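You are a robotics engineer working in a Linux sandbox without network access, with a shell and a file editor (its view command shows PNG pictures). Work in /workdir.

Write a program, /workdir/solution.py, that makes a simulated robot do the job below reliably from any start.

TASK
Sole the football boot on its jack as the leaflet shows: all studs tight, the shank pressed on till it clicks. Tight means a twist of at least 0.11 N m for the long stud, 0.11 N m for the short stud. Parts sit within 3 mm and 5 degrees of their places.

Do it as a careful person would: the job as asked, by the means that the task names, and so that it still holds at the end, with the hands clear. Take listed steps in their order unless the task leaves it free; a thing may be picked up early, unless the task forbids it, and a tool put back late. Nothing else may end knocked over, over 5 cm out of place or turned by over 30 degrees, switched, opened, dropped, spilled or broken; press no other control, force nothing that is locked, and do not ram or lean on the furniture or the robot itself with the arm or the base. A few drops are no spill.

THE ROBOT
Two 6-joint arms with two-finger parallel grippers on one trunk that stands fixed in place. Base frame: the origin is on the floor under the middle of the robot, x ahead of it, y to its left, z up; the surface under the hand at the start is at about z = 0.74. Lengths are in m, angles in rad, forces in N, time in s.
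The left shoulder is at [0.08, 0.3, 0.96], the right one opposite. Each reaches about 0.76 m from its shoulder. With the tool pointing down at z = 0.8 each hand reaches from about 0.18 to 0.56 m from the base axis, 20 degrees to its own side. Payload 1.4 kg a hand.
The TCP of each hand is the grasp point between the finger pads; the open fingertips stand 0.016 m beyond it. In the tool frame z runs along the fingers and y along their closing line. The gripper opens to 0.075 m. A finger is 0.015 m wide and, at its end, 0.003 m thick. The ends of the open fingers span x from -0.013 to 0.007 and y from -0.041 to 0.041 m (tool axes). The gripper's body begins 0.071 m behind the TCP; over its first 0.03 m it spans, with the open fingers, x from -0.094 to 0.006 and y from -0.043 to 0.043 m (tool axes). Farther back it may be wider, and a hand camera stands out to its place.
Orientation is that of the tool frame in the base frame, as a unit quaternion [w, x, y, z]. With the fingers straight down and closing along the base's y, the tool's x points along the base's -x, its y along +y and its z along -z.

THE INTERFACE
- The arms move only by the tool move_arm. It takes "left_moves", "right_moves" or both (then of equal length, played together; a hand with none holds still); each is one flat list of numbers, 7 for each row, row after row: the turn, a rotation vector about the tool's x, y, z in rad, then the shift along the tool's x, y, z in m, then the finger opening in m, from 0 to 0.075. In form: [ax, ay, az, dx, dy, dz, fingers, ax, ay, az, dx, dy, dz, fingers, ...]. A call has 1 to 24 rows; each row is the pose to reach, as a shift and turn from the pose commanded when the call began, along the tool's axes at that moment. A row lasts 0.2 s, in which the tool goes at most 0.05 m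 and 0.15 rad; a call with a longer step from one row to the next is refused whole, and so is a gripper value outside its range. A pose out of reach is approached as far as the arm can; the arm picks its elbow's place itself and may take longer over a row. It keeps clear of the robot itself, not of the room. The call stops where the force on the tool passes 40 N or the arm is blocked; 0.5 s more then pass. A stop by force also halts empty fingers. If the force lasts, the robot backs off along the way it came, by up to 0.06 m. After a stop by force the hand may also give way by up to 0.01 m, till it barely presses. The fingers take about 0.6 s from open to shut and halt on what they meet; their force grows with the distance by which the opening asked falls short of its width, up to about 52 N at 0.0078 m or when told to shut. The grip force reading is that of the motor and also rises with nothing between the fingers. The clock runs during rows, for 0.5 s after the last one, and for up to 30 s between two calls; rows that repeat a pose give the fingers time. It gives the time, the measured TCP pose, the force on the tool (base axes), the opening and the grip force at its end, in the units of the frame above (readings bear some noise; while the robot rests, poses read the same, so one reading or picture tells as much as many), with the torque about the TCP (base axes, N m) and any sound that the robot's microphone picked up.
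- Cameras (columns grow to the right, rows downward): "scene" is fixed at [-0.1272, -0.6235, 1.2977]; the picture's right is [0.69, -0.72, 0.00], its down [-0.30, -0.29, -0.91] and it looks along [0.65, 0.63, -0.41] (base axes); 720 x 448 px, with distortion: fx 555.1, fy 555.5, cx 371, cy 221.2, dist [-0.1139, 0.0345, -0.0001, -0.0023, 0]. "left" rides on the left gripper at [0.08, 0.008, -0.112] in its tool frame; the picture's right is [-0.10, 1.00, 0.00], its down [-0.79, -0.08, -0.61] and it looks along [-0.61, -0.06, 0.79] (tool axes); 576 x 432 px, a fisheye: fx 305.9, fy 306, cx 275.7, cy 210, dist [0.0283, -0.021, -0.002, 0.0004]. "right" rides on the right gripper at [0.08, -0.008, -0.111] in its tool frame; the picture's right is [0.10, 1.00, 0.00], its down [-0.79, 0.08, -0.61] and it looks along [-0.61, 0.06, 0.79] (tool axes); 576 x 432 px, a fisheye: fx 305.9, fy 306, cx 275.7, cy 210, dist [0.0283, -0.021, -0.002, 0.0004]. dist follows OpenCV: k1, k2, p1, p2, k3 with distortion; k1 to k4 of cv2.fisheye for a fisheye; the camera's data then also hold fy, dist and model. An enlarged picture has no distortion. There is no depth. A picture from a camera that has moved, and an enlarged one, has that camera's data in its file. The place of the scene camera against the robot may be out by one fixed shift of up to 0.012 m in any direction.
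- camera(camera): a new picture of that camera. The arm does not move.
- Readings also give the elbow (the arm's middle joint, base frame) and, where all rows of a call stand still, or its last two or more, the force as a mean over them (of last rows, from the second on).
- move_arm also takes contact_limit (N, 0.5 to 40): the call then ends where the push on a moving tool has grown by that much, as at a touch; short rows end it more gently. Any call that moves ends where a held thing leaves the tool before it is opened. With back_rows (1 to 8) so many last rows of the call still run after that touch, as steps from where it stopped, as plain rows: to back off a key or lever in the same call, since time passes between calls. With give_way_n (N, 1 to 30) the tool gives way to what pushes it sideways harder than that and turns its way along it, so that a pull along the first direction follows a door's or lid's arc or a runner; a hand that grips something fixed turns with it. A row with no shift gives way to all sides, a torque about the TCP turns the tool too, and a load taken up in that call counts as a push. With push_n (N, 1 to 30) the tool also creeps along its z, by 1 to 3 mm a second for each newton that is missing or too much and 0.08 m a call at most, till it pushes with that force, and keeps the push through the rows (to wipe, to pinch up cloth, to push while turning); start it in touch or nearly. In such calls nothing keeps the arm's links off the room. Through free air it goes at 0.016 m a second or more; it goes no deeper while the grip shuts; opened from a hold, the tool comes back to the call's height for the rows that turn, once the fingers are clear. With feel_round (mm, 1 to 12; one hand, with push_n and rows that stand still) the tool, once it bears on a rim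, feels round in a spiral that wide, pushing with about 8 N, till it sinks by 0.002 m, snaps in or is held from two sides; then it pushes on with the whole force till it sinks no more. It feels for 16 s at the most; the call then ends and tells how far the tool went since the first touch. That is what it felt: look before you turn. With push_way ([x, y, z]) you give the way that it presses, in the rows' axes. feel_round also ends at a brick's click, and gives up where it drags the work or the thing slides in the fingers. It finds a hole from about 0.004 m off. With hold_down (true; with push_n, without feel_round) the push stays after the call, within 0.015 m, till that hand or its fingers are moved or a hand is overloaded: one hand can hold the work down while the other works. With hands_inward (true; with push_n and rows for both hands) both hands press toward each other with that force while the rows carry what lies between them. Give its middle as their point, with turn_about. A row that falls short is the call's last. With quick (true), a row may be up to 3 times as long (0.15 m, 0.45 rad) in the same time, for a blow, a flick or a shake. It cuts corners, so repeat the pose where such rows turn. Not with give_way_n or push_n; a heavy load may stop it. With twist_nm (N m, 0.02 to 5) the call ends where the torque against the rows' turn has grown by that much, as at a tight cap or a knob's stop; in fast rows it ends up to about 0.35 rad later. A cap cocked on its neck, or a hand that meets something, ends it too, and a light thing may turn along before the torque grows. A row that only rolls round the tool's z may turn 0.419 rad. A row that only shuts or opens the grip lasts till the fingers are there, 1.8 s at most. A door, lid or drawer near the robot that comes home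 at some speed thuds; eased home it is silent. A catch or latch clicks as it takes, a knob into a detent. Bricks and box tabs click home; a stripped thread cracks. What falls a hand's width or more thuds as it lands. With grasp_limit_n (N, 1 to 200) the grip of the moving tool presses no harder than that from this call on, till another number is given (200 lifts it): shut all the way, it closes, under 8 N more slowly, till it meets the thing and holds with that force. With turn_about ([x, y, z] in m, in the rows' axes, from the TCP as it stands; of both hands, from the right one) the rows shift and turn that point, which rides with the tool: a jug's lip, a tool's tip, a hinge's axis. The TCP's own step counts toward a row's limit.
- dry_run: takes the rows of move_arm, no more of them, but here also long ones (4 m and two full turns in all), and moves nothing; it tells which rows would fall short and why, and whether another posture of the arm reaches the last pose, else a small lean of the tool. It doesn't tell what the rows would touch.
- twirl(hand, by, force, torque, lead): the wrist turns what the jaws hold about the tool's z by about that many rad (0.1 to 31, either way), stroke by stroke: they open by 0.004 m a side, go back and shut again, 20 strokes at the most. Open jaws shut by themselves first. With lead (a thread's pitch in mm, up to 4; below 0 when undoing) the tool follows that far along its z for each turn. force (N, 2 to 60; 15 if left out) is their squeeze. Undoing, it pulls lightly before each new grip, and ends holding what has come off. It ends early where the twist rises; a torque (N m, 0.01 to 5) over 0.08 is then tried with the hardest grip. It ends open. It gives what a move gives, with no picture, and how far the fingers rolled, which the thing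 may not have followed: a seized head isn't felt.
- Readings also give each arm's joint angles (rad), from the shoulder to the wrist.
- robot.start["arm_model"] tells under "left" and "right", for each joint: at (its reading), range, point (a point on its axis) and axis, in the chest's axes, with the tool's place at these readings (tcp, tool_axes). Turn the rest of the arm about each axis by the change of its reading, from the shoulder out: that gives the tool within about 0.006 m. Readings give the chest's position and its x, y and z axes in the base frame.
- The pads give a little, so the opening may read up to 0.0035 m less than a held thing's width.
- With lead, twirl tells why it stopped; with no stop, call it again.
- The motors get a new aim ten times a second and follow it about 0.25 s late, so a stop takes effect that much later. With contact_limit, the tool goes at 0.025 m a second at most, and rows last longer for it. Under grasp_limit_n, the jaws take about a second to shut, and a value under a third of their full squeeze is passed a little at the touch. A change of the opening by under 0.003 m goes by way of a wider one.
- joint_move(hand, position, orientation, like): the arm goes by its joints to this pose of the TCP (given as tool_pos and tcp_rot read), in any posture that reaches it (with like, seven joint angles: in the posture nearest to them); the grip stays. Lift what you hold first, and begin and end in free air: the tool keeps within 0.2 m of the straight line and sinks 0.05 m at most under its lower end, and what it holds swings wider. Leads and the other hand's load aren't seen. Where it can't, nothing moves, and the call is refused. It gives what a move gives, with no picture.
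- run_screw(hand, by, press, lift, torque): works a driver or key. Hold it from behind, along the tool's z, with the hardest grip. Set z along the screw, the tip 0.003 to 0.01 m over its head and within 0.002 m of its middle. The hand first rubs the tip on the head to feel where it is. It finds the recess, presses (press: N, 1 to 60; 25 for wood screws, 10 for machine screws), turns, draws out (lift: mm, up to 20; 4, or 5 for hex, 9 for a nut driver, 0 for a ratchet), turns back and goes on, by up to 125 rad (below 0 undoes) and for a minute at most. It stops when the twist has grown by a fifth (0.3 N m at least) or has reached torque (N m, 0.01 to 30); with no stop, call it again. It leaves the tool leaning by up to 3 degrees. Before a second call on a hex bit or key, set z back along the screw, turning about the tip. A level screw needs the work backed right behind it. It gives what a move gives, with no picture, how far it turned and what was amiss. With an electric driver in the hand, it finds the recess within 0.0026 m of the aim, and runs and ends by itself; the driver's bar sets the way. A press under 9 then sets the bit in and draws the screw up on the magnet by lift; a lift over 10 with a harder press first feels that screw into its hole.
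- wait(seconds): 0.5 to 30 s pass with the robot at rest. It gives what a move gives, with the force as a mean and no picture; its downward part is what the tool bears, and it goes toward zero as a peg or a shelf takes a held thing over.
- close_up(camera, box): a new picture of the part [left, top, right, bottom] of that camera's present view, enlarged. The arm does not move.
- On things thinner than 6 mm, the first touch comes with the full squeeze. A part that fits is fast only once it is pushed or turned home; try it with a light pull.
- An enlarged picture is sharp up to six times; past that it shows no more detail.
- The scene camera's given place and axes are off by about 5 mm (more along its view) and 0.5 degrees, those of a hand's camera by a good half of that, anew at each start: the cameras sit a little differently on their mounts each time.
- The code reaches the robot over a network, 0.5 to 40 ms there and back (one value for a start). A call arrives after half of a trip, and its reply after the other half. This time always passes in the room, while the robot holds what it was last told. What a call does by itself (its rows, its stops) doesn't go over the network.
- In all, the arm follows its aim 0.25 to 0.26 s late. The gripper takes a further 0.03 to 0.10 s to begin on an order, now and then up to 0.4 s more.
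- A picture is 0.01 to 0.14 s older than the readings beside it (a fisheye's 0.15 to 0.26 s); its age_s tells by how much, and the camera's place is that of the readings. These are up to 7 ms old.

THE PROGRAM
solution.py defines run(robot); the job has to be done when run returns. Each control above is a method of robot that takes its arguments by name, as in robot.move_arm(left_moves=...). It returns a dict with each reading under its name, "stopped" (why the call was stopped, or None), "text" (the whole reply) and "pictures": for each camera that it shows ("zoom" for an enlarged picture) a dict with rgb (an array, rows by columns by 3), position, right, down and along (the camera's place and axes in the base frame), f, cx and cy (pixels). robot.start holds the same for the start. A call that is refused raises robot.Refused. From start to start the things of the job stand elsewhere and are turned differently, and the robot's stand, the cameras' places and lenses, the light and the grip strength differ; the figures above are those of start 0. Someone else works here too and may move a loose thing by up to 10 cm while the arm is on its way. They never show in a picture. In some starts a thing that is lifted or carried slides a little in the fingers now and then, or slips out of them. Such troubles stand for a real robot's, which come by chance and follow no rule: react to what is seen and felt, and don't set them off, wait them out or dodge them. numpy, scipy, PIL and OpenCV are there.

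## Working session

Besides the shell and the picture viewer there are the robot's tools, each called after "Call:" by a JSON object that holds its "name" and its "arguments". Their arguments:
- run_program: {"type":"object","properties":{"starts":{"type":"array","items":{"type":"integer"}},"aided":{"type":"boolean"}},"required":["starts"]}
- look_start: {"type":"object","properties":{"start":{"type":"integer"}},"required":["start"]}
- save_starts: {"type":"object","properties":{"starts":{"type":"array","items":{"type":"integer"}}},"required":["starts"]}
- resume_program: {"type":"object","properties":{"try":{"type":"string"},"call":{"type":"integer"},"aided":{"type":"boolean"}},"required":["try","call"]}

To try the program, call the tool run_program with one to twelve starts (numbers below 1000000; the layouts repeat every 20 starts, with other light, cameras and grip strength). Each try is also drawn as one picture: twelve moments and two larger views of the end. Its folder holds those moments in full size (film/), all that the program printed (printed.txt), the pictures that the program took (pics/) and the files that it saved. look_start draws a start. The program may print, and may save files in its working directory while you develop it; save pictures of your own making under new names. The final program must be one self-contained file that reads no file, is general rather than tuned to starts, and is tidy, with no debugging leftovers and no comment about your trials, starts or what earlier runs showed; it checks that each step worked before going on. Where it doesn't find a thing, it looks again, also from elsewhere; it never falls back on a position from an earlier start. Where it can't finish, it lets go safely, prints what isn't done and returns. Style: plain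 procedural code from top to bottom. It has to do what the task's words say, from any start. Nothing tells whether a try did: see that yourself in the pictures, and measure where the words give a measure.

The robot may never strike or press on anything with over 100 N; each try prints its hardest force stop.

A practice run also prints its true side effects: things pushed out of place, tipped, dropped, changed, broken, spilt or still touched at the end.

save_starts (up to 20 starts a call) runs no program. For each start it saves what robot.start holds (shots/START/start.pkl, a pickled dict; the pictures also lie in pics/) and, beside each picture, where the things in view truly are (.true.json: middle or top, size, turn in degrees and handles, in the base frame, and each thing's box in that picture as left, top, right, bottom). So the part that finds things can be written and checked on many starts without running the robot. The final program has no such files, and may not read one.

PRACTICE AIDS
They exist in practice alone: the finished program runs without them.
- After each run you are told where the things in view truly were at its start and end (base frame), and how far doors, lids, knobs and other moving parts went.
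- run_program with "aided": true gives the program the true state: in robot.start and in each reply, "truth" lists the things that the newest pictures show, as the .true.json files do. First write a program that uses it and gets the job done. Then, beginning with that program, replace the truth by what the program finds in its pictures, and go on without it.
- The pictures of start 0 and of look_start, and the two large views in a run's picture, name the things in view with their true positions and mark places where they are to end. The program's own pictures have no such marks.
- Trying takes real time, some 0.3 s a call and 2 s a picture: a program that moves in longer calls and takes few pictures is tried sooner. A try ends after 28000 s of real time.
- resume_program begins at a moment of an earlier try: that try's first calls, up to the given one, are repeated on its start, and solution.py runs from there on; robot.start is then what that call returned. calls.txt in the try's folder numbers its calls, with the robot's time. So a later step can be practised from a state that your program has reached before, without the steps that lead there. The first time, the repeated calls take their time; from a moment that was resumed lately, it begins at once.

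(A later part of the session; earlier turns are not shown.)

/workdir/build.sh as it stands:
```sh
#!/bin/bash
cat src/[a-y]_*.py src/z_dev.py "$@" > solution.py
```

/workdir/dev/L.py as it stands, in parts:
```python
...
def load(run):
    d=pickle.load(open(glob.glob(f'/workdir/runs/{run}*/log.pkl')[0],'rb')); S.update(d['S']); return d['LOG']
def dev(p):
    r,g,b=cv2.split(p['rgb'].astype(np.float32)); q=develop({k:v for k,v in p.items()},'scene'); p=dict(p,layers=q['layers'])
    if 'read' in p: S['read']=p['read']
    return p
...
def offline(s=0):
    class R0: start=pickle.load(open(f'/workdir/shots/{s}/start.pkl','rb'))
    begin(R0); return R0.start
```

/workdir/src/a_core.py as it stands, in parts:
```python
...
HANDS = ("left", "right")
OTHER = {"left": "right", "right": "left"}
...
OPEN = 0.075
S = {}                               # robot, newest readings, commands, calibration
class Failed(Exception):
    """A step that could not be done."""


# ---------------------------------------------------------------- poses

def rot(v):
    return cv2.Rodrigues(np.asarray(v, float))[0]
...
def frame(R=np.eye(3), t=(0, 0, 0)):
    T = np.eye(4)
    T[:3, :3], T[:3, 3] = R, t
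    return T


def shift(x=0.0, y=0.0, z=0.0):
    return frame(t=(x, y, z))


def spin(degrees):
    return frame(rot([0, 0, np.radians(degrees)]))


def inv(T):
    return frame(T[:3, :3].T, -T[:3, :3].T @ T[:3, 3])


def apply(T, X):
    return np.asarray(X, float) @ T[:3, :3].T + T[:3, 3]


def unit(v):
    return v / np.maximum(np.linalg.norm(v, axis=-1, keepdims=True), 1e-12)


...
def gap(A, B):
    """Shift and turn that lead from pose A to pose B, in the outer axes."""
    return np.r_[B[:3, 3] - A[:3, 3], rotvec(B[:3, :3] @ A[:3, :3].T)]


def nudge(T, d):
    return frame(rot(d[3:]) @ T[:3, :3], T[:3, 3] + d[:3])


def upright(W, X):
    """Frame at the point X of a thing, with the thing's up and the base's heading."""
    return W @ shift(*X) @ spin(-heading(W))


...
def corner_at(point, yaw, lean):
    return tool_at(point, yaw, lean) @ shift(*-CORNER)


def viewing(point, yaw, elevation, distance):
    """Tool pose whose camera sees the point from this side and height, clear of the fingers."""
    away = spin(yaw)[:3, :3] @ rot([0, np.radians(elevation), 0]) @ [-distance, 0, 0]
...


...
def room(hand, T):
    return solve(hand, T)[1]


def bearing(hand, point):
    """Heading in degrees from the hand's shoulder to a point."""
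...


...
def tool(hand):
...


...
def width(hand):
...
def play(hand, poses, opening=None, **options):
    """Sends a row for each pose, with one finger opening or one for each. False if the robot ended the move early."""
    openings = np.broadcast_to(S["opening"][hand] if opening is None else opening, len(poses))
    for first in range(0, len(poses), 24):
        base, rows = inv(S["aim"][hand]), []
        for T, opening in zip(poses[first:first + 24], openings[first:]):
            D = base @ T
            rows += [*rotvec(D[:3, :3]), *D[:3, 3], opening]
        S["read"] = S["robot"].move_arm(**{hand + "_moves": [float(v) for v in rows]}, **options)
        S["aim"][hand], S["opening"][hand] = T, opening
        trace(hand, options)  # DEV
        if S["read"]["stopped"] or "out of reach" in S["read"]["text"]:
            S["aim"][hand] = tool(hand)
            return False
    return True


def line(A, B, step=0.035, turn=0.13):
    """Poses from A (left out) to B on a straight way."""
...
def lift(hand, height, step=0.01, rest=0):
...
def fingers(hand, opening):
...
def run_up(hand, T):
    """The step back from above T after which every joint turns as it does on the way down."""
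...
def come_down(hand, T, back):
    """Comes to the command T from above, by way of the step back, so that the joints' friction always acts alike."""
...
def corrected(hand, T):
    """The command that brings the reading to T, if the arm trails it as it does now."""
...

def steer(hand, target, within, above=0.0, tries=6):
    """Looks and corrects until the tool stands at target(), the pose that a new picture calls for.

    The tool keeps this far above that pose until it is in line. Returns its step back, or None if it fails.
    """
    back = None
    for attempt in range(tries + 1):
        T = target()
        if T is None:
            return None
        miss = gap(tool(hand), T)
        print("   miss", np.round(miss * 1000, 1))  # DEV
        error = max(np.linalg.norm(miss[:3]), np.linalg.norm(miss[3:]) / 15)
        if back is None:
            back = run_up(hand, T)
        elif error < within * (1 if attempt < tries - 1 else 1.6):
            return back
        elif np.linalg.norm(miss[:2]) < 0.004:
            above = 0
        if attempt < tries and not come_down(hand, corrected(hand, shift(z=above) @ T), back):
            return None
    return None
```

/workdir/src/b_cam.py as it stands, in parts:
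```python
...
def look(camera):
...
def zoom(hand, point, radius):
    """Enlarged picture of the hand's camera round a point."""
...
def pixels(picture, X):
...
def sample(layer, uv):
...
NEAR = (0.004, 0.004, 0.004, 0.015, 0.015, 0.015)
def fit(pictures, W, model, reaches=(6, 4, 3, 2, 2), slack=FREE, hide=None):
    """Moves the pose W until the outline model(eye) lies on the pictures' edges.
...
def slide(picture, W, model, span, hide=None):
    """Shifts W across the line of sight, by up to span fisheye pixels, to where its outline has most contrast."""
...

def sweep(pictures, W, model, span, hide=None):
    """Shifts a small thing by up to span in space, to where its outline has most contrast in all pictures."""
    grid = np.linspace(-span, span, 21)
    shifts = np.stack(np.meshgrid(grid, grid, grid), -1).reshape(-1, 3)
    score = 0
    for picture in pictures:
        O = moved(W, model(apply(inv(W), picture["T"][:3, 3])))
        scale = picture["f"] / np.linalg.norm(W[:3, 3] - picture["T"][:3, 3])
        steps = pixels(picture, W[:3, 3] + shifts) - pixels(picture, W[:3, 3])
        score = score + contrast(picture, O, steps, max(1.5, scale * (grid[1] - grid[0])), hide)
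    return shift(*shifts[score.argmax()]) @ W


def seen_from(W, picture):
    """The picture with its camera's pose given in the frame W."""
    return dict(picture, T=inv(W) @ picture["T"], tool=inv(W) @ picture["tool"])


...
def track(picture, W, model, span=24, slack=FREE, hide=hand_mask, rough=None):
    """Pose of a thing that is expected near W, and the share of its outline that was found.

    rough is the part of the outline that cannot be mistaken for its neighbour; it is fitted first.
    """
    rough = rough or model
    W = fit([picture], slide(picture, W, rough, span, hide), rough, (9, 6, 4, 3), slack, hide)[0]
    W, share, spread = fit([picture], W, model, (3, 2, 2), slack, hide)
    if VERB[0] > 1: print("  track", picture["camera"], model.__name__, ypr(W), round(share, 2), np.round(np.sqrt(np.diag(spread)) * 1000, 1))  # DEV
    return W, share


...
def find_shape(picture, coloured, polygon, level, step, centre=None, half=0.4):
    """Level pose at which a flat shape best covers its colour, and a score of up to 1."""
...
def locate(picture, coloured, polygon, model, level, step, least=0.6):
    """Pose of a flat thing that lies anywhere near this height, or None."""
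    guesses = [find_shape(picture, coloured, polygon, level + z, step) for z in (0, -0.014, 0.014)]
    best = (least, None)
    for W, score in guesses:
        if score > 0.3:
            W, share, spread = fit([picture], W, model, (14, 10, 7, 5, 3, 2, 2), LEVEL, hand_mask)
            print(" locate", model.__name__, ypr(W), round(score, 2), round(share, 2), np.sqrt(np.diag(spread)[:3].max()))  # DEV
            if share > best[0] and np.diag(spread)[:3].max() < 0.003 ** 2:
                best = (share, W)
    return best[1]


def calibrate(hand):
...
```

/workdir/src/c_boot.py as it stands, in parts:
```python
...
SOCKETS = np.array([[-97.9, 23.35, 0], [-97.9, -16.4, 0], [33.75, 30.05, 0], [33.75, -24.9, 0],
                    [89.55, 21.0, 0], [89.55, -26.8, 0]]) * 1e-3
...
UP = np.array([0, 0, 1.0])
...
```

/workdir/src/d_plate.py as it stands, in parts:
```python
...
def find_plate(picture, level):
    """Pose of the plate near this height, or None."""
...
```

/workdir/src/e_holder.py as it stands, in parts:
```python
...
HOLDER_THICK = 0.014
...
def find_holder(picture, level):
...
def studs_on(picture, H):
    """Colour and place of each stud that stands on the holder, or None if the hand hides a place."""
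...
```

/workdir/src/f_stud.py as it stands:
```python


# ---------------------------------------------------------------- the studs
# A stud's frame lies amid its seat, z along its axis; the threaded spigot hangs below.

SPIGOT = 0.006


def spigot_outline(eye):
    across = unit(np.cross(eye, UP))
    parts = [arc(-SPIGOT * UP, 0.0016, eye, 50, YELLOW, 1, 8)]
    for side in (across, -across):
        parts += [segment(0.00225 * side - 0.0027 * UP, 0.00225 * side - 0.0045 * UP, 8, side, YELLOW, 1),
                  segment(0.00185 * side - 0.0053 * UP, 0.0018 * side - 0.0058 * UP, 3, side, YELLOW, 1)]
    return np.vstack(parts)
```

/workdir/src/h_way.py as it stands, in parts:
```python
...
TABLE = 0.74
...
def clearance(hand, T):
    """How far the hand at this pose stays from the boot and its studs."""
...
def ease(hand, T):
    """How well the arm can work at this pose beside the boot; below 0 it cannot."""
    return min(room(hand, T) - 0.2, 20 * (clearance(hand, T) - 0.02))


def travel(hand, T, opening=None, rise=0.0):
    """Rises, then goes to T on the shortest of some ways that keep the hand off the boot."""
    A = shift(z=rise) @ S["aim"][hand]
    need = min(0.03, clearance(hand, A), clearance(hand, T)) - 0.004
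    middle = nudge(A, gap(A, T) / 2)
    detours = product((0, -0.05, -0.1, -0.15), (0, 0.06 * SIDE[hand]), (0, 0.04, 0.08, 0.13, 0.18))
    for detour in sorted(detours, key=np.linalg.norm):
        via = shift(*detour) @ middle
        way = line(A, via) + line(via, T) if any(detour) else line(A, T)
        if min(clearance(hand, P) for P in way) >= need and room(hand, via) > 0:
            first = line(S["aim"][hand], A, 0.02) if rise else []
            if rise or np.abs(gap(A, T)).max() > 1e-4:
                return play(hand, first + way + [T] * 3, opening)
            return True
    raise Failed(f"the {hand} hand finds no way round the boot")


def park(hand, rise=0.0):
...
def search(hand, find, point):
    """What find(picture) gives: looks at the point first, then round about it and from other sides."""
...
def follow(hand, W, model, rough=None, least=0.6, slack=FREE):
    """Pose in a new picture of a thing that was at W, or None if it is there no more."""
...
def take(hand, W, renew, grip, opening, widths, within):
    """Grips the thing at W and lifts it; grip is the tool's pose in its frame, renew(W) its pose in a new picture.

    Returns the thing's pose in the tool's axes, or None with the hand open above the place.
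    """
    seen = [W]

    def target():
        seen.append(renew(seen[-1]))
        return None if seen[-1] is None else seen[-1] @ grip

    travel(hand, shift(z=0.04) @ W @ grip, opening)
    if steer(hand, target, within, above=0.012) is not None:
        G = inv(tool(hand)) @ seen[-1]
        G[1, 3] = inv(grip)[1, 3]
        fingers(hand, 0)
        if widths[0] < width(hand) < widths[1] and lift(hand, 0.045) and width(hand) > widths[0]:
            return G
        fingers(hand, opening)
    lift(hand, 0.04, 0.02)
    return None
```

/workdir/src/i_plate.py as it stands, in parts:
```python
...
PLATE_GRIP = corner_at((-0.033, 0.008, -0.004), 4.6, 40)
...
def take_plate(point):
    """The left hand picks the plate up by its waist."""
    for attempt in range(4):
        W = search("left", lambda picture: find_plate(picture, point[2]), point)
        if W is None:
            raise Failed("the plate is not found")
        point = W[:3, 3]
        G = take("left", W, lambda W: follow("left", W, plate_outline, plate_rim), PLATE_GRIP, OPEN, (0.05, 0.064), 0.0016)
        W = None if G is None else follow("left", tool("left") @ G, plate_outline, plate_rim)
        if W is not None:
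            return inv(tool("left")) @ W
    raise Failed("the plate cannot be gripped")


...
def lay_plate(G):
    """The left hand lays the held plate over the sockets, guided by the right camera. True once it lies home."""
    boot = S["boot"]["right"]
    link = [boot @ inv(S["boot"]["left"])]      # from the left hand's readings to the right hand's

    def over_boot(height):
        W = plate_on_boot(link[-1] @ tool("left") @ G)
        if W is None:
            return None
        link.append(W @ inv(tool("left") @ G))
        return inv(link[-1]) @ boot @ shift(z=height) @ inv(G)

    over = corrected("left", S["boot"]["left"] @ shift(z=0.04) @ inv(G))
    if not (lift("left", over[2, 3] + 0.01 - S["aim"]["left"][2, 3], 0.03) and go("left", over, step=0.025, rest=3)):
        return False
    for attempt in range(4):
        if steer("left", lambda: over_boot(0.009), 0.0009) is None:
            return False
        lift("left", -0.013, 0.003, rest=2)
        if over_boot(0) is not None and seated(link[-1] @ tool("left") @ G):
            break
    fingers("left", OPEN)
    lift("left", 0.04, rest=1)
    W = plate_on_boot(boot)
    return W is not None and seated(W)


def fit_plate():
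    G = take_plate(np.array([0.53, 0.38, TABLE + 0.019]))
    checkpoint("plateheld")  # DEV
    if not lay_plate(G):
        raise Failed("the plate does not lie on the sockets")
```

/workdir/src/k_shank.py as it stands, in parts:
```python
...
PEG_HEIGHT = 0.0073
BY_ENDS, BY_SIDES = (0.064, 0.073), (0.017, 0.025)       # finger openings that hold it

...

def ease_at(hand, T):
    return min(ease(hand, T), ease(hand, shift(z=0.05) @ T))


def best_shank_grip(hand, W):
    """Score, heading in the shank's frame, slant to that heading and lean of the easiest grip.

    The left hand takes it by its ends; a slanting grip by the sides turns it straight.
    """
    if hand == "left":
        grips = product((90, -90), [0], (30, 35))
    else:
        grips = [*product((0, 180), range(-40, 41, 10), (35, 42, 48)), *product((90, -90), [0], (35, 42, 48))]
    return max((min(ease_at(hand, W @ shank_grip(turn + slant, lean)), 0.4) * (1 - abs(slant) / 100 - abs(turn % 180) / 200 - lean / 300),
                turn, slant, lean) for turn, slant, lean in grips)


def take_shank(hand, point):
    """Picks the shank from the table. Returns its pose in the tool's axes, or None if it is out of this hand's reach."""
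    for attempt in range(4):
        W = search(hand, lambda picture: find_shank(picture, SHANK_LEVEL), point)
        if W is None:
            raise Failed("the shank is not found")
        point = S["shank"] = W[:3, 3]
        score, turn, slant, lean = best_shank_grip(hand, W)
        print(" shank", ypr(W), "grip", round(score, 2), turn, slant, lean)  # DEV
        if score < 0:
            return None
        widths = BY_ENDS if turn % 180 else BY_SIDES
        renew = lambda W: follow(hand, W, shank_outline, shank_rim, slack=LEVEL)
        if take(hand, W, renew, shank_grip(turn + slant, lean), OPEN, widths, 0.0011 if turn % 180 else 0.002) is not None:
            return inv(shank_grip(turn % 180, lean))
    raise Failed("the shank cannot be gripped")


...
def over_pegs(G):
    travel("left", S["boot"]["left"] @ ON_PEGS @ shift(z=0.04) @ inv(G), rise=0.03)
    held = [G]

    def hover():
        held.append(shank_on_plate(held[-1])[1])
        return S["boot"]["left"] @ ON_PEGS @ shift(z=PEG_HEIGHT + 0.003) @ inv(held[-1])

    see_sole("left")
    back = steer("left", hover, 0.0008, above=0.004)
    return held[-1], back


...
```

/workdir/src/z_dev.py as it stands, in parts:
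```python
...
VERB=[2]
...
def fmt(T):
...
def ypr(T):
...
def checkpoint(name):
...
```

View /workdir/dev/m1.png

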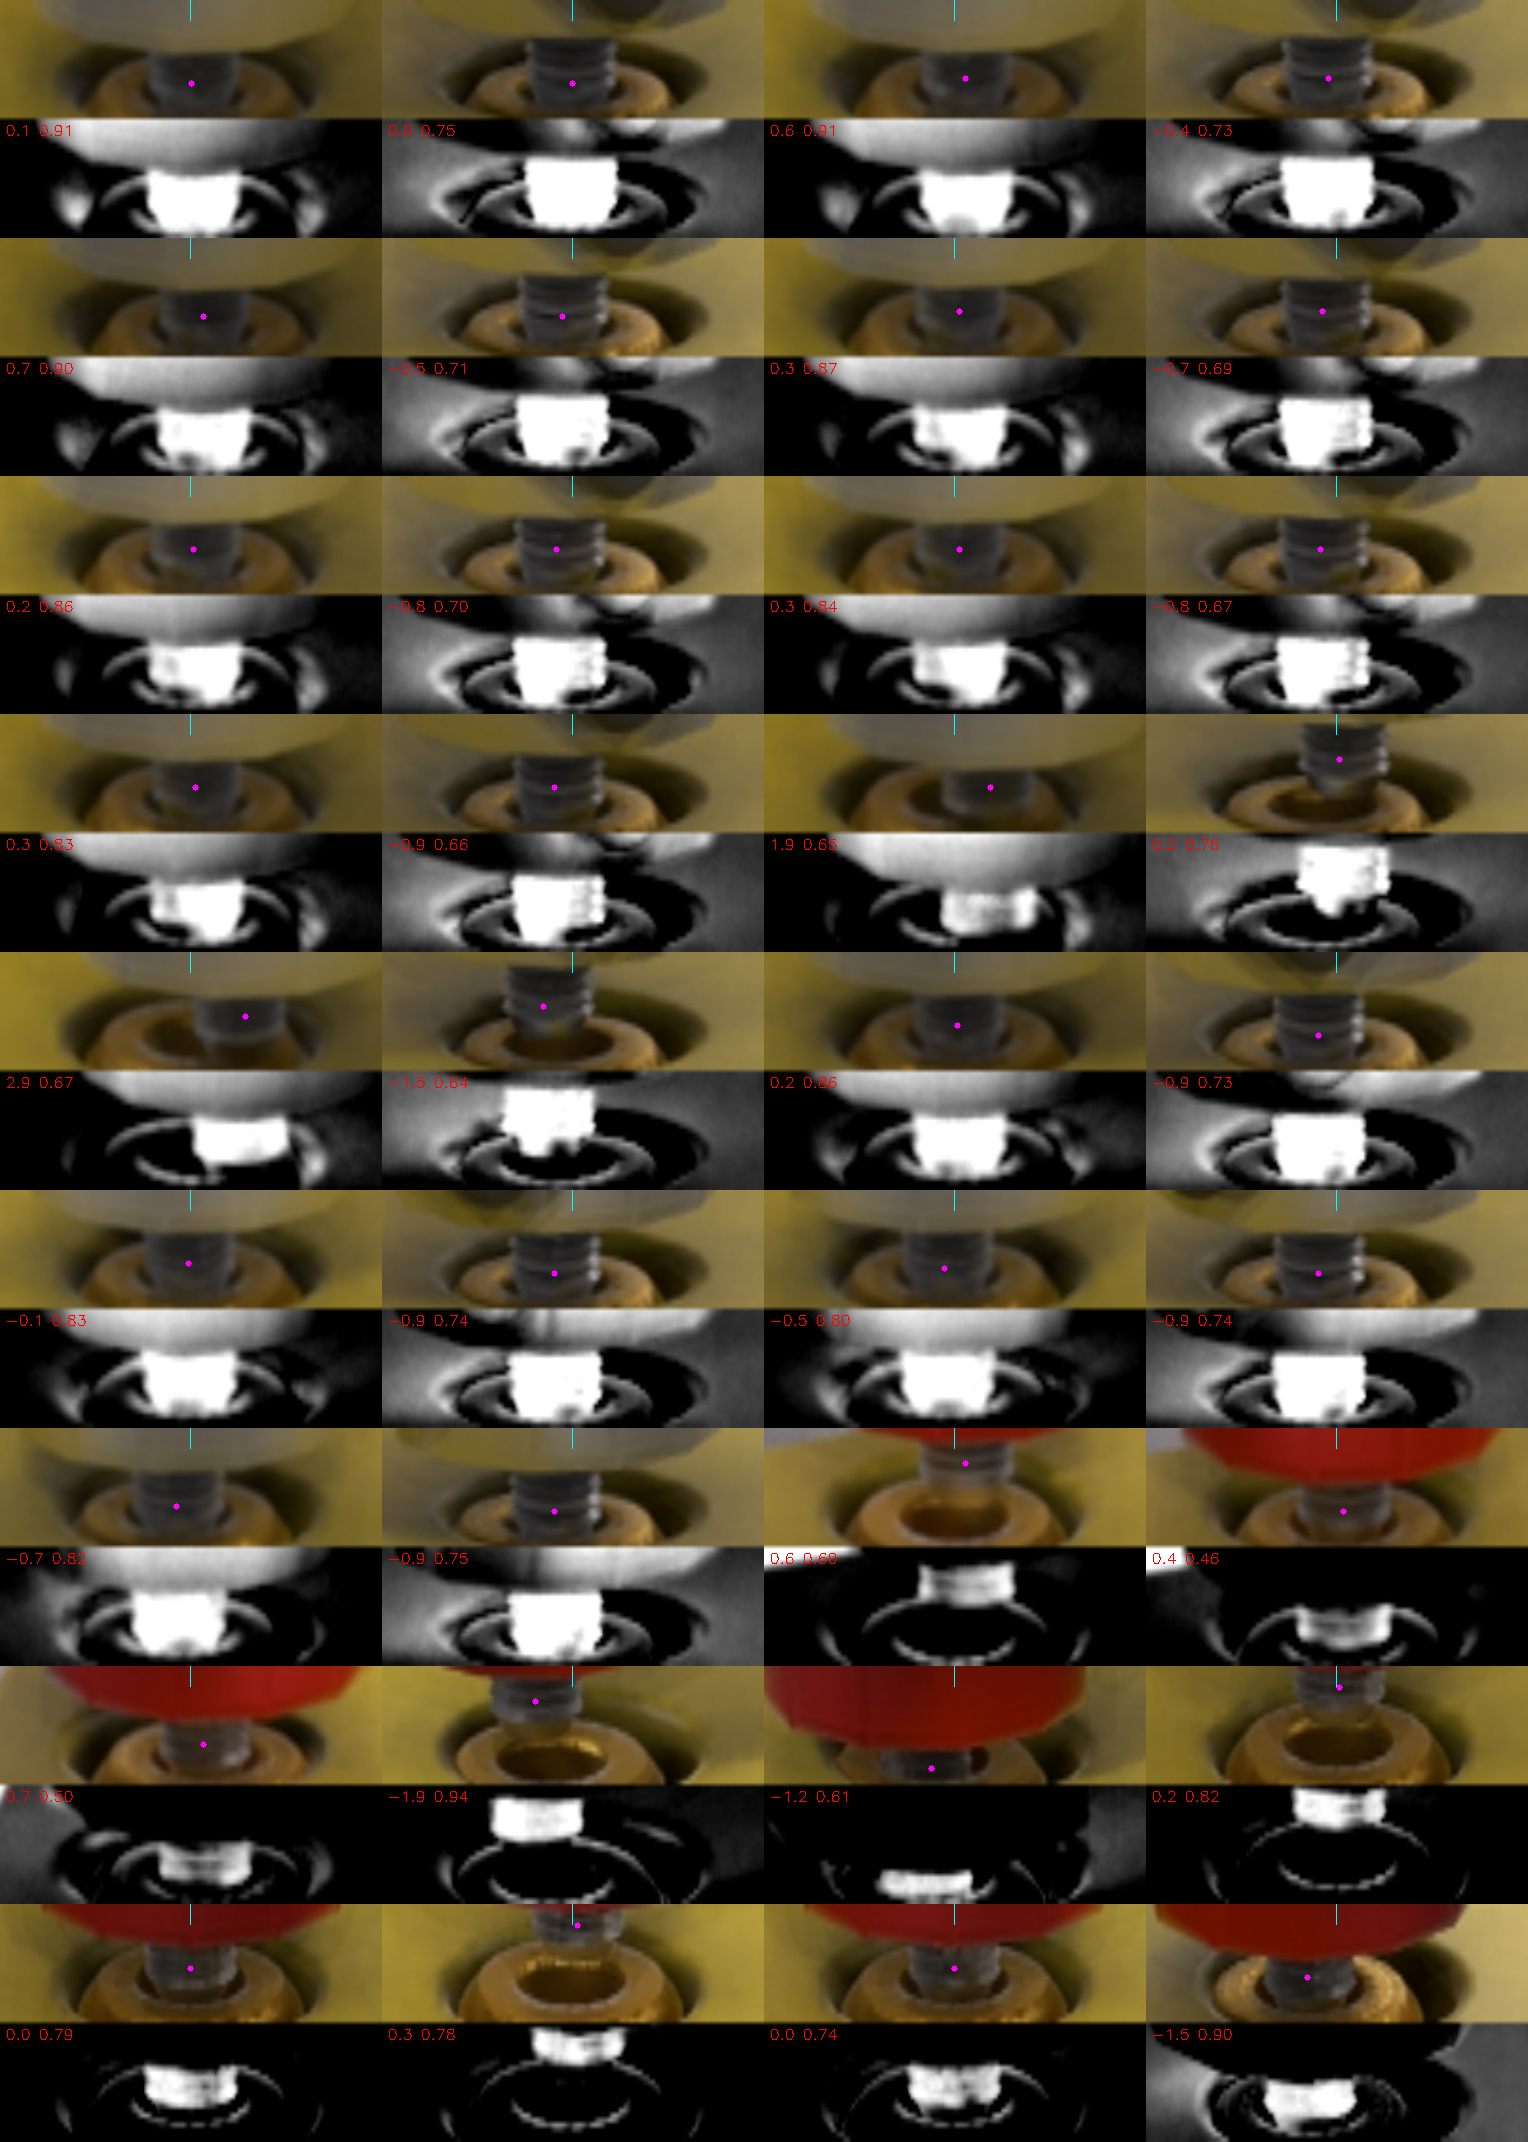

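```bash
cd /workdir && rm -rf old/src_b && cp -r src old/src_b && python - <<'EOF'
import re
def edit(p,*pairs):
    s=open(p).read()
    for a,b in pairs:
        assert s.count(a)==1,(p,a,s.count(a))
        s=s.replace(a,b)
    open(p,'w').write(s)

edit('src/a_core.py',
('''    """A step that could not be done."""
''','''    """A step that could not be done."""


class Slipped(Failed):
    """A carried thing has left the fingers."""
'''),
('''        if S["read"]["stopped"] or "out of reach" in S["read"]["text"]:
            S["aim"][hand] = tool(hand)
            return False
    return True
''','''        if "commanded pose is now the measured one" in S["read"]["text"]:
            S["aim"][hand] = tool(hand)
        if opening == 0 and len(poses) > 2 and width(hand) < 0.004:
            raise Slipped(f"a part has slipped out of the {hand} hand")
        if S["read"]["stopped"]:
            return False
    return True
'''),
('''def steer(hand, target, within, above=0.0, tries=6):
    """Looks and corrects until the tool stands at target(), the pose that a new picture calls for.

    The tool keeps this far above that pose until it is in line. Returns its step back, or None if it fails.
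    """''','''def steer(hand, target, within, above=0.0, tries=7):
    """Looks and corrects until the tool stands at target(), the pose that a new picture calls for.

    within is the miss that may remain, level and upright. The tool keeps this far above the pose
    until it is in line. Returns its step back, or None if it fails.
    """'''),
('''        error = max(np.linalg.norm(miss[:3]), np.linalg.norm(miss[3:]) / 15)
        if back is None:
            back = run_up(hand, T)
        elif error < within * (1 if attempt < tries - 1 else 1.6):
            return back
        elif np.linalg.norm(miss[:2]) < 0.004:
            above = 0
        if attempt < tries and not come_down(hand, corrected(hand, shift(z=above) @ T), back):
            return None
''','''        error = max(np.linalg.norm(miss[:2]) / within[0], abs(miss[2]) / within[1], np.linalg.norm(miss[3:]) / 0.03)
        if back is None:
            back = run_up(hand, T)
        elif error < (1 if attempt < tries - 2 else 1.5):
            return back
        elif np.linalg.norm(miss[:2]) < 0.004:
            above = 0
        if attempt > 1 and np.linalg.norm(miss[:3]) < 0.004:
            T = nudge(tool(hand), 0.65 * miss)
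        if attempt < tries and not come_down(hand, corrected(hand, shift(z=above) @ T), back):
            return None
'''))

s=open('src/b_cam.py').read()
a=s.index('def sweep('); b=s.index('def seen_from(')
s=s[:a]+s[b:]
open('src/b_cam.py','w').write(s)
edit('src/b_cam.py',
('''    rough is the part of the outline that cannot be mistaken for its neighbour; it is fitted first.
    """
    rough = rough or model
    W = fit([picture], slide(picture, W, rough, span, hide), rough, (9, 6, 4, 3), slack, hide)[0]
    W, share, spread = fit([picture], W, model, (3, 2, 2), slack, hide)
''','''    rough is the part of the outline that shows from afar and is not mistaken for its neighbour; it is fitted first.
    """
    rough = rough or model
    W, share, _ = fit([picture], slide(picture, W, rough, span, hide), rough, (9, 6, 4, 3, 2), slack, hide)
    W, share2, spread = fit([picture], W, model, (3, 2, 2), slack, hide)
    share = max(share, share2)
'''))

s=open('src/f_stud.py').read()
s=s[:s.index('def spigot_outline')]+'''def find_spigot(picture):
    """The grey spigot before the yellow plate, in a picture whose camera is given in a socket's frame.

    Returns the level direction across the line of sight, its offset that way, its height, and how clear it is.
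    """
    across = unit(np.cross(UP, picture["T"][:3, 3]))
    sides, heights = np.arange(-110, 111) * 1e-4, np.arange(-8, 17) * 2.5e-4
    uv = pixels(picture, sides[:, None] * across + heights[:, None, None] * UP)
    r, b = (sample(picture["rgb"][..., c].astype(float), uv) for c in (0, 2))
    warmth = np.clip((r - b) / (r + 8), 0.1, 0.65)
    inside, flank = ndi.uniform_filter(warmth, (6, 41)), ndi.uniform_filter(warmth, (6, 13))
    score = np.minimum(flank[:, 7:-69], flank[:, 69:-7]) - inside[:, 38:-38]
    row, column = np.unravel_index(score.argmax(), score.shape)
    return across[:2], sides[column + 38], heights[row], score.max()


def spigot_place(pictures):
    """Level offset and height of the spigot's visible part against the socket's bore, or None."""
    across, sides, heights, scores = map(np.array, zip(*map(find_spigot, pictures)))
    print("  spigot", np.round(sides * 1000, 1), np.round(heights * 1000, 1), np.round(scores, 2))  # DEV
    if scores.min() < 0.12:
        return None
    return np.r_[np.linalg.lstsq(across, sides, rcond=None)[0], heights.mean()]
'''
open('src/f_stud.py','w').write(s)

edit('src/h_way.py',
('20 * (clearance(hand, T) - 0.02))','20 * (clearance(hand, T) - 0.012))'),
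('''        G = inv(tool(hand)) @ seen[-1]
        G[1, 3] = inv(grip)[1, 3]
        fingers(hand, 0)
        if widths[0] < width(hand) < widths[1] and lift(hand, 0.045) and width(hand) > widths[0]:
            return G
''','''        G = inv(tool(hand)) @ seen[-1]
        fingers(hand, 0)
        if widths[0] < width(hand) < widths[1]:
            if target() is not None:
                print("  on closing", fmt(inv(G) @ inv(tool(hand)) @ seen[-1]), width(hand))  # DEV
                G = inv(tool(hand)) @ seen[-1]
            lift(hand, 0.045)
            return G
'''))

edit('src/i_plate.py',
('''        G = take("left", W, lambda W: follow("left", W, plate_outline, plate_rim), PLATE_GRIP, OPEN, (0.05, 0.064), 0.0016)
        W = None if G is None else follow("left", tool("left") @ G, plate_outline, plate_rim)
        if W is not None:
            return inv(tool("left")) @ W
''','''        renew = lambda W: follow("left", W, plate_outline, plate_rim)
        G = take("left", W, renew, PLATE_GRIP, OPEN, (0.05, 0.064), (0.002, 0.0012))
        if G is not None:
            return G
'''),
('lambda: over_boot(0.009), 0.0009)','lambda: over_boot(0.009), (0.0009, 0.002))'),
('''    G = take_plate(np.array([0.53, 0.38, TABLE + 0.019]))
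    checkpoint("plateheld")  # DEV
    if not lay_plate(G):
        raise Failed("the plate does not lie on the sockets")
''','''    point = np.array([0.53, 0.38, TABLE + 0.019])
    for attempt in range(4):
        try:
            G = take_plate(point)
            checkpoint("plateheld")  # DEV
            if lay_plate(G):
                return
        except Slipped as reason:
            print(reason)
            point = np.r_[tool("left")[:2, 3], TABLE + 0.013]
    raise Failed("the plate does not lie on the sockets")
'''))
EOF
cat > src/j_stud.py <<'EOF'


# ---------------------------------------------------------------- steps 3 and 4: the studs

STUD_WIDTHS = (0.0135, 0.0185)
WIDE, LOOSE, GENTLE, FIRM = 0.038, 0.032, 0.014, 0.0105     # finger openings asked for
THREAD = 1950                # degrees from the socket's mouth to the seat
SPARE = 3                    # the socket that both hands reach


def see_sole(hand):
    """Renews the plate's pose on the boot, as this hand's readings have it."""
    for attempt in range(2):
        picture = look(hand)
        W, share = track(picture, S["boot"][hand], sole_outline, rough=plate_rim)
        if share < 0.65:
            print("  sole share", hand, share)  # DEV
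            W = find_plate(picture, S["boot"][hand][2, 3])
        if W is not None:
            S["boot"][hand] = W
            return W
    raise Failed(f"the {hand} camera does not find the boot")


def socket(hand, k):
    return upright(S["boot"][hand], SOCKETS[k])


def see_socket(hand, k):
    see_sole(hand)
    return socket(hand, k)


def facing_socket(hand, k):
    return bearing(hand, socket(hand, k)[:3, 3])


def stud_grip(yaw, lean=40):
    return corner_at((0.0005, 0, 0.0028), yaw, lean)


def survey_holder(hand):
    """Finds the holder and renews the list of the studs on it."""
    def find(picture):
        H = find_holder(picture, TABLE + HOLDER_THICK)
        studs = None if H is None else studs_on(picture, H)
        return None if studs is None else (H, studs)

    found = search(hand, find, S["holder"][:3, 3])
    if found is None:
        raise Failed("the stud holder is not found")
    S["holder"], S["stock"] = found
    print(" stock", [(c, np.round(X[:2], 3).tolist()) for c, X in S["stock"]])  # DEV


def best_stud(hand, colour):
    """Place, heading and lean for the easiest grip on a stud of this colour, or None if none is in reach."""
    best = (0, None)
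    for (kind, X), lean, turn in product(S["stock"], (40, 45), (0, -15, 15, -30, 30)):
        if kind == colour:
            yaw = bearing(hand, X) + turn
            score = min(ease_at(hand, shift(*X) @ stud_grip(yaw, lean)), 0.7) * (1 - abs(turn) / 300) * (1 if lean == 40 else 0.5)
            best = max(best, (score, (X, yaw, lean)), key=lambda b: b[0])
    return best[1]


def take_stud(hand, colour):
    """Picks a stud from the holder. Returns its pose in the tool's axes, or None if none is in this hand's reach."""
    for attempt in range(4):
        survey_holder(hand)
        choice = best_stud(hand, colour)
        if choice is None:
            return None
        X, yaw, lean = choice
        place = apply(inv(S["holder"]), X)
        grip = inv(S["holder"]) @ upright(S["holder"], place) @ stud_grip(yaw, lean)
        G = take(hand, S["holder"], lambda H: follow(hand, H, holder_outline), grip, WIDE, STUD_WIDTHS, (0.002, 0.0015))
        if G is not None:
            S["stock"] = [stud for stud in S["stock"] if stud[1] is not X]
            return centred(G @ shift(*place))
    raise Failed(f"a {colour} stud cannot be gripped")


def centred(G):
    """A held stud's frame, midway between the fingers and headed like the hand."""
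    ahead = unit(np.cross([0, 1.0, 0], G[:3, 2]))
    R = np.c_[ahead, np.cross(G[:3, 2], ahead), G[:3, 2]]
    return frame(R, G[:3, 3] * [1, 0, 1])


def close_look(hand, k):
    """Enlarged picture of a socket, with its camera's pose in the frame of the socket's bore."""
    picture = zoom(hand, socket(hand, k)[:3, 3] + 0.004 * UP, 0.04)
    W, share = track(picture, S["boot"][hand], sole_outline, 8, NEAR)
    if share > 0.6:
        S["boot"][hand] = W
    else:
        print("  close share", hand, share)  # DEV
        see_sole(hand)
    return seen_from(socket(hand, k) @ S["bore"], picture)


def see_bore(hand, k):
    """Measures how the bore lies in the plate's hole, and returns the picture."""
    S["bore"] = np.eye(4)
    picture = close_look(hand, k)
    bore, share, _ = fit([picture], np.eye(4), bore_outline, (4, 3, 2, 1.5), (0.001, 0.001, 1e-5, 1e-5, 1e-5, 1e-5))
    print("  bore", hand, fmt(bore), round(share, 2))  # DEV
    if share > 0.6:
        S["bore"] = bore
    return seen_from(S["bore"], picture)


def in_mouth(place):
    return place is not None and np.linalg.norm(place[:2]) < 0.0013 and place[2] < 0.0018


def set_in(hand, k, G, yaw):
    """Presses the held stud's spigot into a socket while the other hand's camera watches from the side.

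    Returns the stud's pose in the hand, and the socket's frame as the hand's commands have it.
    """
    watcher = OTHER[hand]
    travel(hand, socket(hand, k) @ shift(z=0.035) @ spin(yaw) @ inv(G))
    travel(watcher, viewing(socket(watcher, k)[:3, 3], 75 if watcher == "right" else -50, 18, 0.28), OPEN)
    see_sole(watcher)
    for attempt in range(5):
        back = steer(hand, lambda: see_socket(hand, k) @ shift(z=SPIGOT + 0.006) @ spin(yaw) @ inv(G), (0.002, 0.002))
        if back is None:
            continue
        tip = apply(see_bore(hand, k)["tool"] @ G, -SPIGOT * UP)
        come_down(hand, shift(*socket(hand, k)[:3, :3] @ -tip) @ S["aim"][hand], back)
        centre = S["aim"][hand] @ G @ spin(-yaw) @ shift(z=-SPIGOT)
        lift(hand, -0.012, 0.0025, rest=2)
        pictures = [close_look(hand, k), close_look(watcher, k)]
        X, place = pictures[0]["tool"] @ G, spigot_place(pictures)
        print("  stud", ypr(X), "place", None if place is None else np.round(place * 1000, 1), width(hand))  # DEV
        if in_mouth(place) or k == SPARE and X[2, 3] < 0.002 and (place is None or place[2] < 0):
            park(watcher)
            return G, centre
        if place is not None:
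            X[:3, 3] = place + 0.0041 * UP
            G = centred(inv(pictures[0]["tool"]) @ X)
        lift(hand, 0.025, rest=2)
    raise Failed("a stud does not go into its socket")


def swing(A, B, start, stop, grip, step, height=0.0):
    """Tool poses that turn about a stud from one heading to another, while its frame drifts from A to B."""
    parts = np.linspace(0, 1, int(np.ceil(abs(stop - start) / step)) + 1)[1:]
    return [nudge(A, gap(A, B) * f) @ shift(z=height * min(1, 3 * f, 4 * (1 - f))) @ spin(start + (stop - start) * f) @ grip
            for f in parts]


def swing_range(hand, k):
    """Highest and lowest heading at which the hand can turn a stud in this socket."""
    middle = facing_socket(hand, k)
    reached = [half for half in range(28, 56, 3)
               if min(room(hand, socket(hand, k) @ stud_grip(middle + side * half)) for side in (-1, 1)) > 0.35]
    half = max(reached, default=25)
    return middle + half, middle - half


def start_stud(hand, k, G, low):
    """Sets the held stud in and gives it its first turn. Returns the socket's frame as the hand's commands have it."""
    yaw = facing_socket(hand, k) + 25
    for attempt in range(3):
        G, centre = set_in(hand, k, G, yaw)
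        checkpoint(f"in{k}")  # DEV
        pressed = S["aim"][hand] @ G @ spin(-yaw)
        turn = swing(pressed, pressed, yaw, low, inv(G), 7)
        play(hand, turn + turn[-1:])
        if in_mouth(spigot_place([close_look(hand, k)])):
            lift(hand, 0.006, 0.003)
            fingers(hand, WIDE)
            return centre
        lift(hand, 0.025, rest=2)
    raise Failed("a stud does not take its thread")


def screw_home(hand, k, centre, high, low):
    """Turns a started stud stroke by stroke, from the high heading to the low, until the fingers slip on it."""
    ends = {high: centre, low: centre}

    def way(start, stop, step, height=0.0):
        return [ends[start] @ stud_grip(start)] + swing(ends[start], ends[stop], start, stop, stud_grip(0), step, height)

    def line_up(start, stop):
        """Swings the open fingers to one end, and corrects that end by a picture."""
        poses = way(start, stop, 18, 0.004)
        play(hand, [S["aim"][hand]] + line(S["aim"][hand], poses[0]) + poses[1:] + poses[-1:] * 3, WIDE, quick=True)
        miss = gap(tool(hand), see_socket(hand, k) @ stud_grip(stop))
        print("   end", round(stop), np.round(miss * 1000, 1))  # DEV
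        ends[stop] = nudge(ends[stop], 0.8 * miss)
        return np.linalg.norm(miss[:3]) < 0.0035

    line_up(low, high)
    line_up(high, low)
    twists, tight, lined_up = [], 0, False
    for stroke in range(int(2 * THREAD / (high - low))):
        if lined_up:
            way_back = [S["aim"][hand]] + way(low, high, 22, 0.004)[1:] + [ends[high] @ stud_grip(high)]
        elif line_up(low, high):
            way_back = []
        else:
            line_up(high, low)
            continue
        turn = way(high, low, 12)
        squeeze = GENTLE if len(twists) < 3 else FIRM
        done = play(hand, way_back + turn, [LOOSE] * len(way_back) + [squeeze] * len(turn), quick=True)
        done = done and STUD_WIDTHS[0] < width(hand) < STUD_WIDTHS[1]
        if done:
            twist = S["read"][hand + "_ft_torque"][2]
            tight = tight + 1 if len(twists) > 5 and twist > np.median(twists) + 0.13 else 0
            twists.append(twist)
        lined_up = done and len(twists) % 6 > 0
        if tight == 2:
            break
    print(" twists", twists, "turned", round(len(twists) * (high - low)), "range", round(high), round(low))  # DEV
    fingers(hand, LOOSE)
    play(hand, swing(ends[low], ends[low], low, (high + low) / 2, stud_grip(0), 7))
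    lift(hand, 0.045, 0.015)
    if tight < 2:
        raise Failed("a stud does not get tight")
    if len(twists) * (high - low) < 0.8 * THREAD:
        raise Failed("a stud jams before it is home")


def relay_stud(colour):
    """The right hand stands a stud in the spare socket, and the left hand picks it up from there."""
    park("left")
    G = take_stud("right", colour)
    if G is None:
        raise Failed(f"no {colour} stud is in reach")
    set_in("right", SPARE, G, facing_socket("right", SPARE))
    lift("right", 0.004, 0.004)
    fingers("right", WIDE)
    park("right", rise=0.05)
    grip = stud_grip(facing_socket("left", SPARE))
    for attempt in range(3):
        G = take("left", socket("left", SPARE), lambda K: see_socket("left", SPARE), grip, WIDE, STUD_WIDTHS, (0.002, 0.0015))
        if G is not None:
            return centred(G @ S["bore"])
    raise Failed(f"a {colour} stud cannot be handed on")


def fit_stud(hand, k, colour):
    park(OTHER[hand])
    G = take_stud(hand, colour) if hand == "right" or best_stud(hand, colour) else None
    if G is None and hand == "left":
        G = relay_stud(colour)
    if G is None:
        raise Failed(f"no {colour} stud is in reach")
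    high, low = swing_range(hand, k)
    centre = start_stud(hand, k, G, low)
    S["empty"].remove(k)
    screw_home(hand, k, centre, high, low)
    checkpoint(f"home{k}")  # DEV
EOF
python - <<'EOF'
def edit(p,*pairs):
    s=open(p).read()
    for a,b in pairs:
        assert s.count(a)==1,(p,a,s.count(a))
        s=s.replace(a,b)
    open(p,'w').write(s)
edit('/workdir/src/k_shank.py',
('''def ease_at(hand, T):
    return min(ease(hand, T), ease(hand, shift(z=0.05) @ T))


''',''),
('(0.064, 0.073), (0.017, 0.025)','(0.064, 0.073), (0.017, 0.04)'),
('(1 - abs(slant) / 100 - abs(turn % 180) / 200 - lean / 300)','(1 - abs(slant) / 80 - abs(turn % 180) / 300 - lean / 300)'),
('0.0011 if turn % 180 else 0.002)','(0.0012 if turn % 180 else 0.002, 0.0012))'),
('steer("left", hover, 0.0008, above=0.004)','steer("left", hover, (0.0008, 0.0015), above=0.004)'))
edit('/workdir/src/h_way.py',
('''def travel(''','''def ease_at(hand, T):
    """The same for a grip, which is approached from above."""
    return min(ease(hand, T), ease(hand, shift(z=0.05) @ T))


def travel('''))
edit('/workdir/src/b_cam.py',
('''            print(" locate",''','''            if VERB[0] or z == 0: print(" locate",'''),
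('''    guesses = [find_shape(picture, coloured, polygon, level + z, step) for z in (0, -0.014, 0.014)]
    best = (least, None)
    for W, score in guesses:
''','''    best = (least, None)
    for z in (0, -0.014, 0.014):
        W, score = find_shape(picture, coloured, polygon, level + z, step)
'''),
('''                best = (share, W)
''','''                best = (share, W)
        if best[0] > 0.93:
            break
'''))
EOF
cd dev && cat > s6.py <<'EOF'
from L import *
VERB[0]=0
for run,idx,k in (('019',range(6,24),5),('026_start2',(45,46,47),0),('026_start2',(66,67),3),('026_start4',(59,60),3),('026_start4',(74,75,81,82,83),1)):
    LOG=load(run); S['empty']=list(range(6))
    for i in idx:
        p=dev(LOG[i]); 
        if run<'026': W=S['W'] if p['camera']=='right' else S['WL']
        else:
            j=max(j for j in range(i) if LOG[j]['camera']==p['camera'] and LOG[j].get('model')=='fisheye')
            W,sh0=track(dev(LOG[j]),S['boot'][p['camera']],sole_outline,rough=plate_rim)
        W,sh=track(p,W,sole_outline,12,NEAR)
        print(run,i,round(sh,2),end=''); spigot_place([seen_from(W@shift(*SOCKETS[k]),p)])
offline(0); W=shift(.538,.087,.908)@spin(-90); S['boot']={h:W for h in HANDS}
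for h,k in (('left',0),('left',1),('left',2),('right',3),('right',4),('right',5)):
    w=OTHER[h]; T=viewing(socket(w, k)[:3, 3], 75 if w == "right" else -50, 18, 0.28)
    print(h,k,np.round(swing_range(h,k)),'hover',round(room(h,socket(h,k)@shift(z=.035)@stud_grip(facing_socket(h,k)+25)),2),'watch',round(room(w,T),2),round(clearance(w,T),3))
for z in (0,.03,.05): print(room('left',W@shift(z=z)@PLATE_GRIP))
EOF
python s6.py
```

```text
019 6 0.91  spigot [0.1] [-0.2] [0.44]
019 7 0.77  spigot [0.] [-0.2] [0.36]
019 8 0.9  spigot [0.6] [0.] [0.44]
019 9 0.75  spigot [-0.4] [0.] [0.35]
019 10 0.9  spigot [0.7] [0.] [0.43]
019 11 0.76  spigot [-0.4] [0.] [0.34]
019 12 0.9  spigot [0.3] [0.2] [0.42]
019 13 0.77  spigot [-0.7] [0.2] [0.32]
019 14 0.91  spigot [0.2] [0.2] [0.41]
019 15 0.76  spigot [-0.8] [0.2] [0.33]
019 16 0.91  spigot [0.3] [0.2] [0.4]
019 17 0.76  spigot [-0.8] [0.2] [0.32]
019 18 0.91  spigot [0.3] [0.2] [0.4]
019 19 0.77  spigot [-0.8] [0.2] [0.31]
019 20 0.91  spigot [2.] [0.] [0.31]
019 21 0.82  spigot [0.2] [1.8] [0.38]
019 22 0.92  spigot [2.8] [0.8] [0.31]
019 23 0.8  spigot [-1.5] [1.2] [0.31]
026_start2 45 0.87  spigot [0.6] [2.3] [0.33]
026_start2 46 0.86  spigot [0.4] [-0.2] [0.24]
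026_start2 47 0.87  spigot [0.8] [-0.2] [0.25]
026_start2 66 0.82  spigot [-1.9] [2.3] [0.5]
026_start2 67 0.81  spigot [-1.2] [-1.2] [0.3]
026_start4 59 0.86  spigot [2.1] [4.] [0.37]
026_start4 60 0.8  spigot [-7.2] [4.] [0.02]
026_start4 74 0.76  spigot [0.2] [3.] [0.43]
026_start4 75 0.74  spigot [0.] [0.8] [0.41]
026_start4 81 0.77  spigot [0.3] [3.] [0.4]
026_start4 82 0.73  spigot [0.] [0.8] [0.37]
026_start4 83 0.83  spigot [-1.4] [0.2] [0.43]
left 0 [ 42. -68.] hover 0.89 watch 0.48 0.047
left 1 [ 41. -69.] hover 0.96 watch 0.81 0.047
left 2 [ 23. -75.] hover 0.61 watch 0.74 0.047
right 3 [81. -5.] hover 0.51 watch 1.02 0.047
right 4 [71. -9.] hover 0.44 watch 1.13 0.047
right 5 [ 88. -22.] hover 0.82 watch 1.06 0.047
0.3737778066144588
0.22811912295362635
0.09481904222953008
```

```bash
cd /workdir && cat > dev/ed.py <<'EOF'
def edit(p,*pairs):
    p='/workdir/src/'+p; s=open(p).read()
    for a,b in pairs:
        assert s.count(a)==1,(p,a,s.count(a))
        s=s.replace(a,b)
    open(p,'w').write(s)
EOF
cd dev && python - <<'EOF'
from ed import edit
edit('j_stud.py',('place + 0.0041 * UP','place + 0.0047 * UP'))
edit('a_core.py',('''        S["aim"][hand], S["opening"][hand] = T, opening
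''','''        carrying = opening == 0 == S["opening"][hand]
        S["aim"][hand], S["opening"][hand] = T, opening
'''),('if opening == 0 and len(poses) > 2 and width(hand) < 0.004:','if carrying and width(hand) < 0.004:'))
EOF
cd .. && ./build.sh dev/e19.py && python -c "import solution" && python -m pyflakes solution.py 2>/dev/null | head
```

```text
(no output)
```

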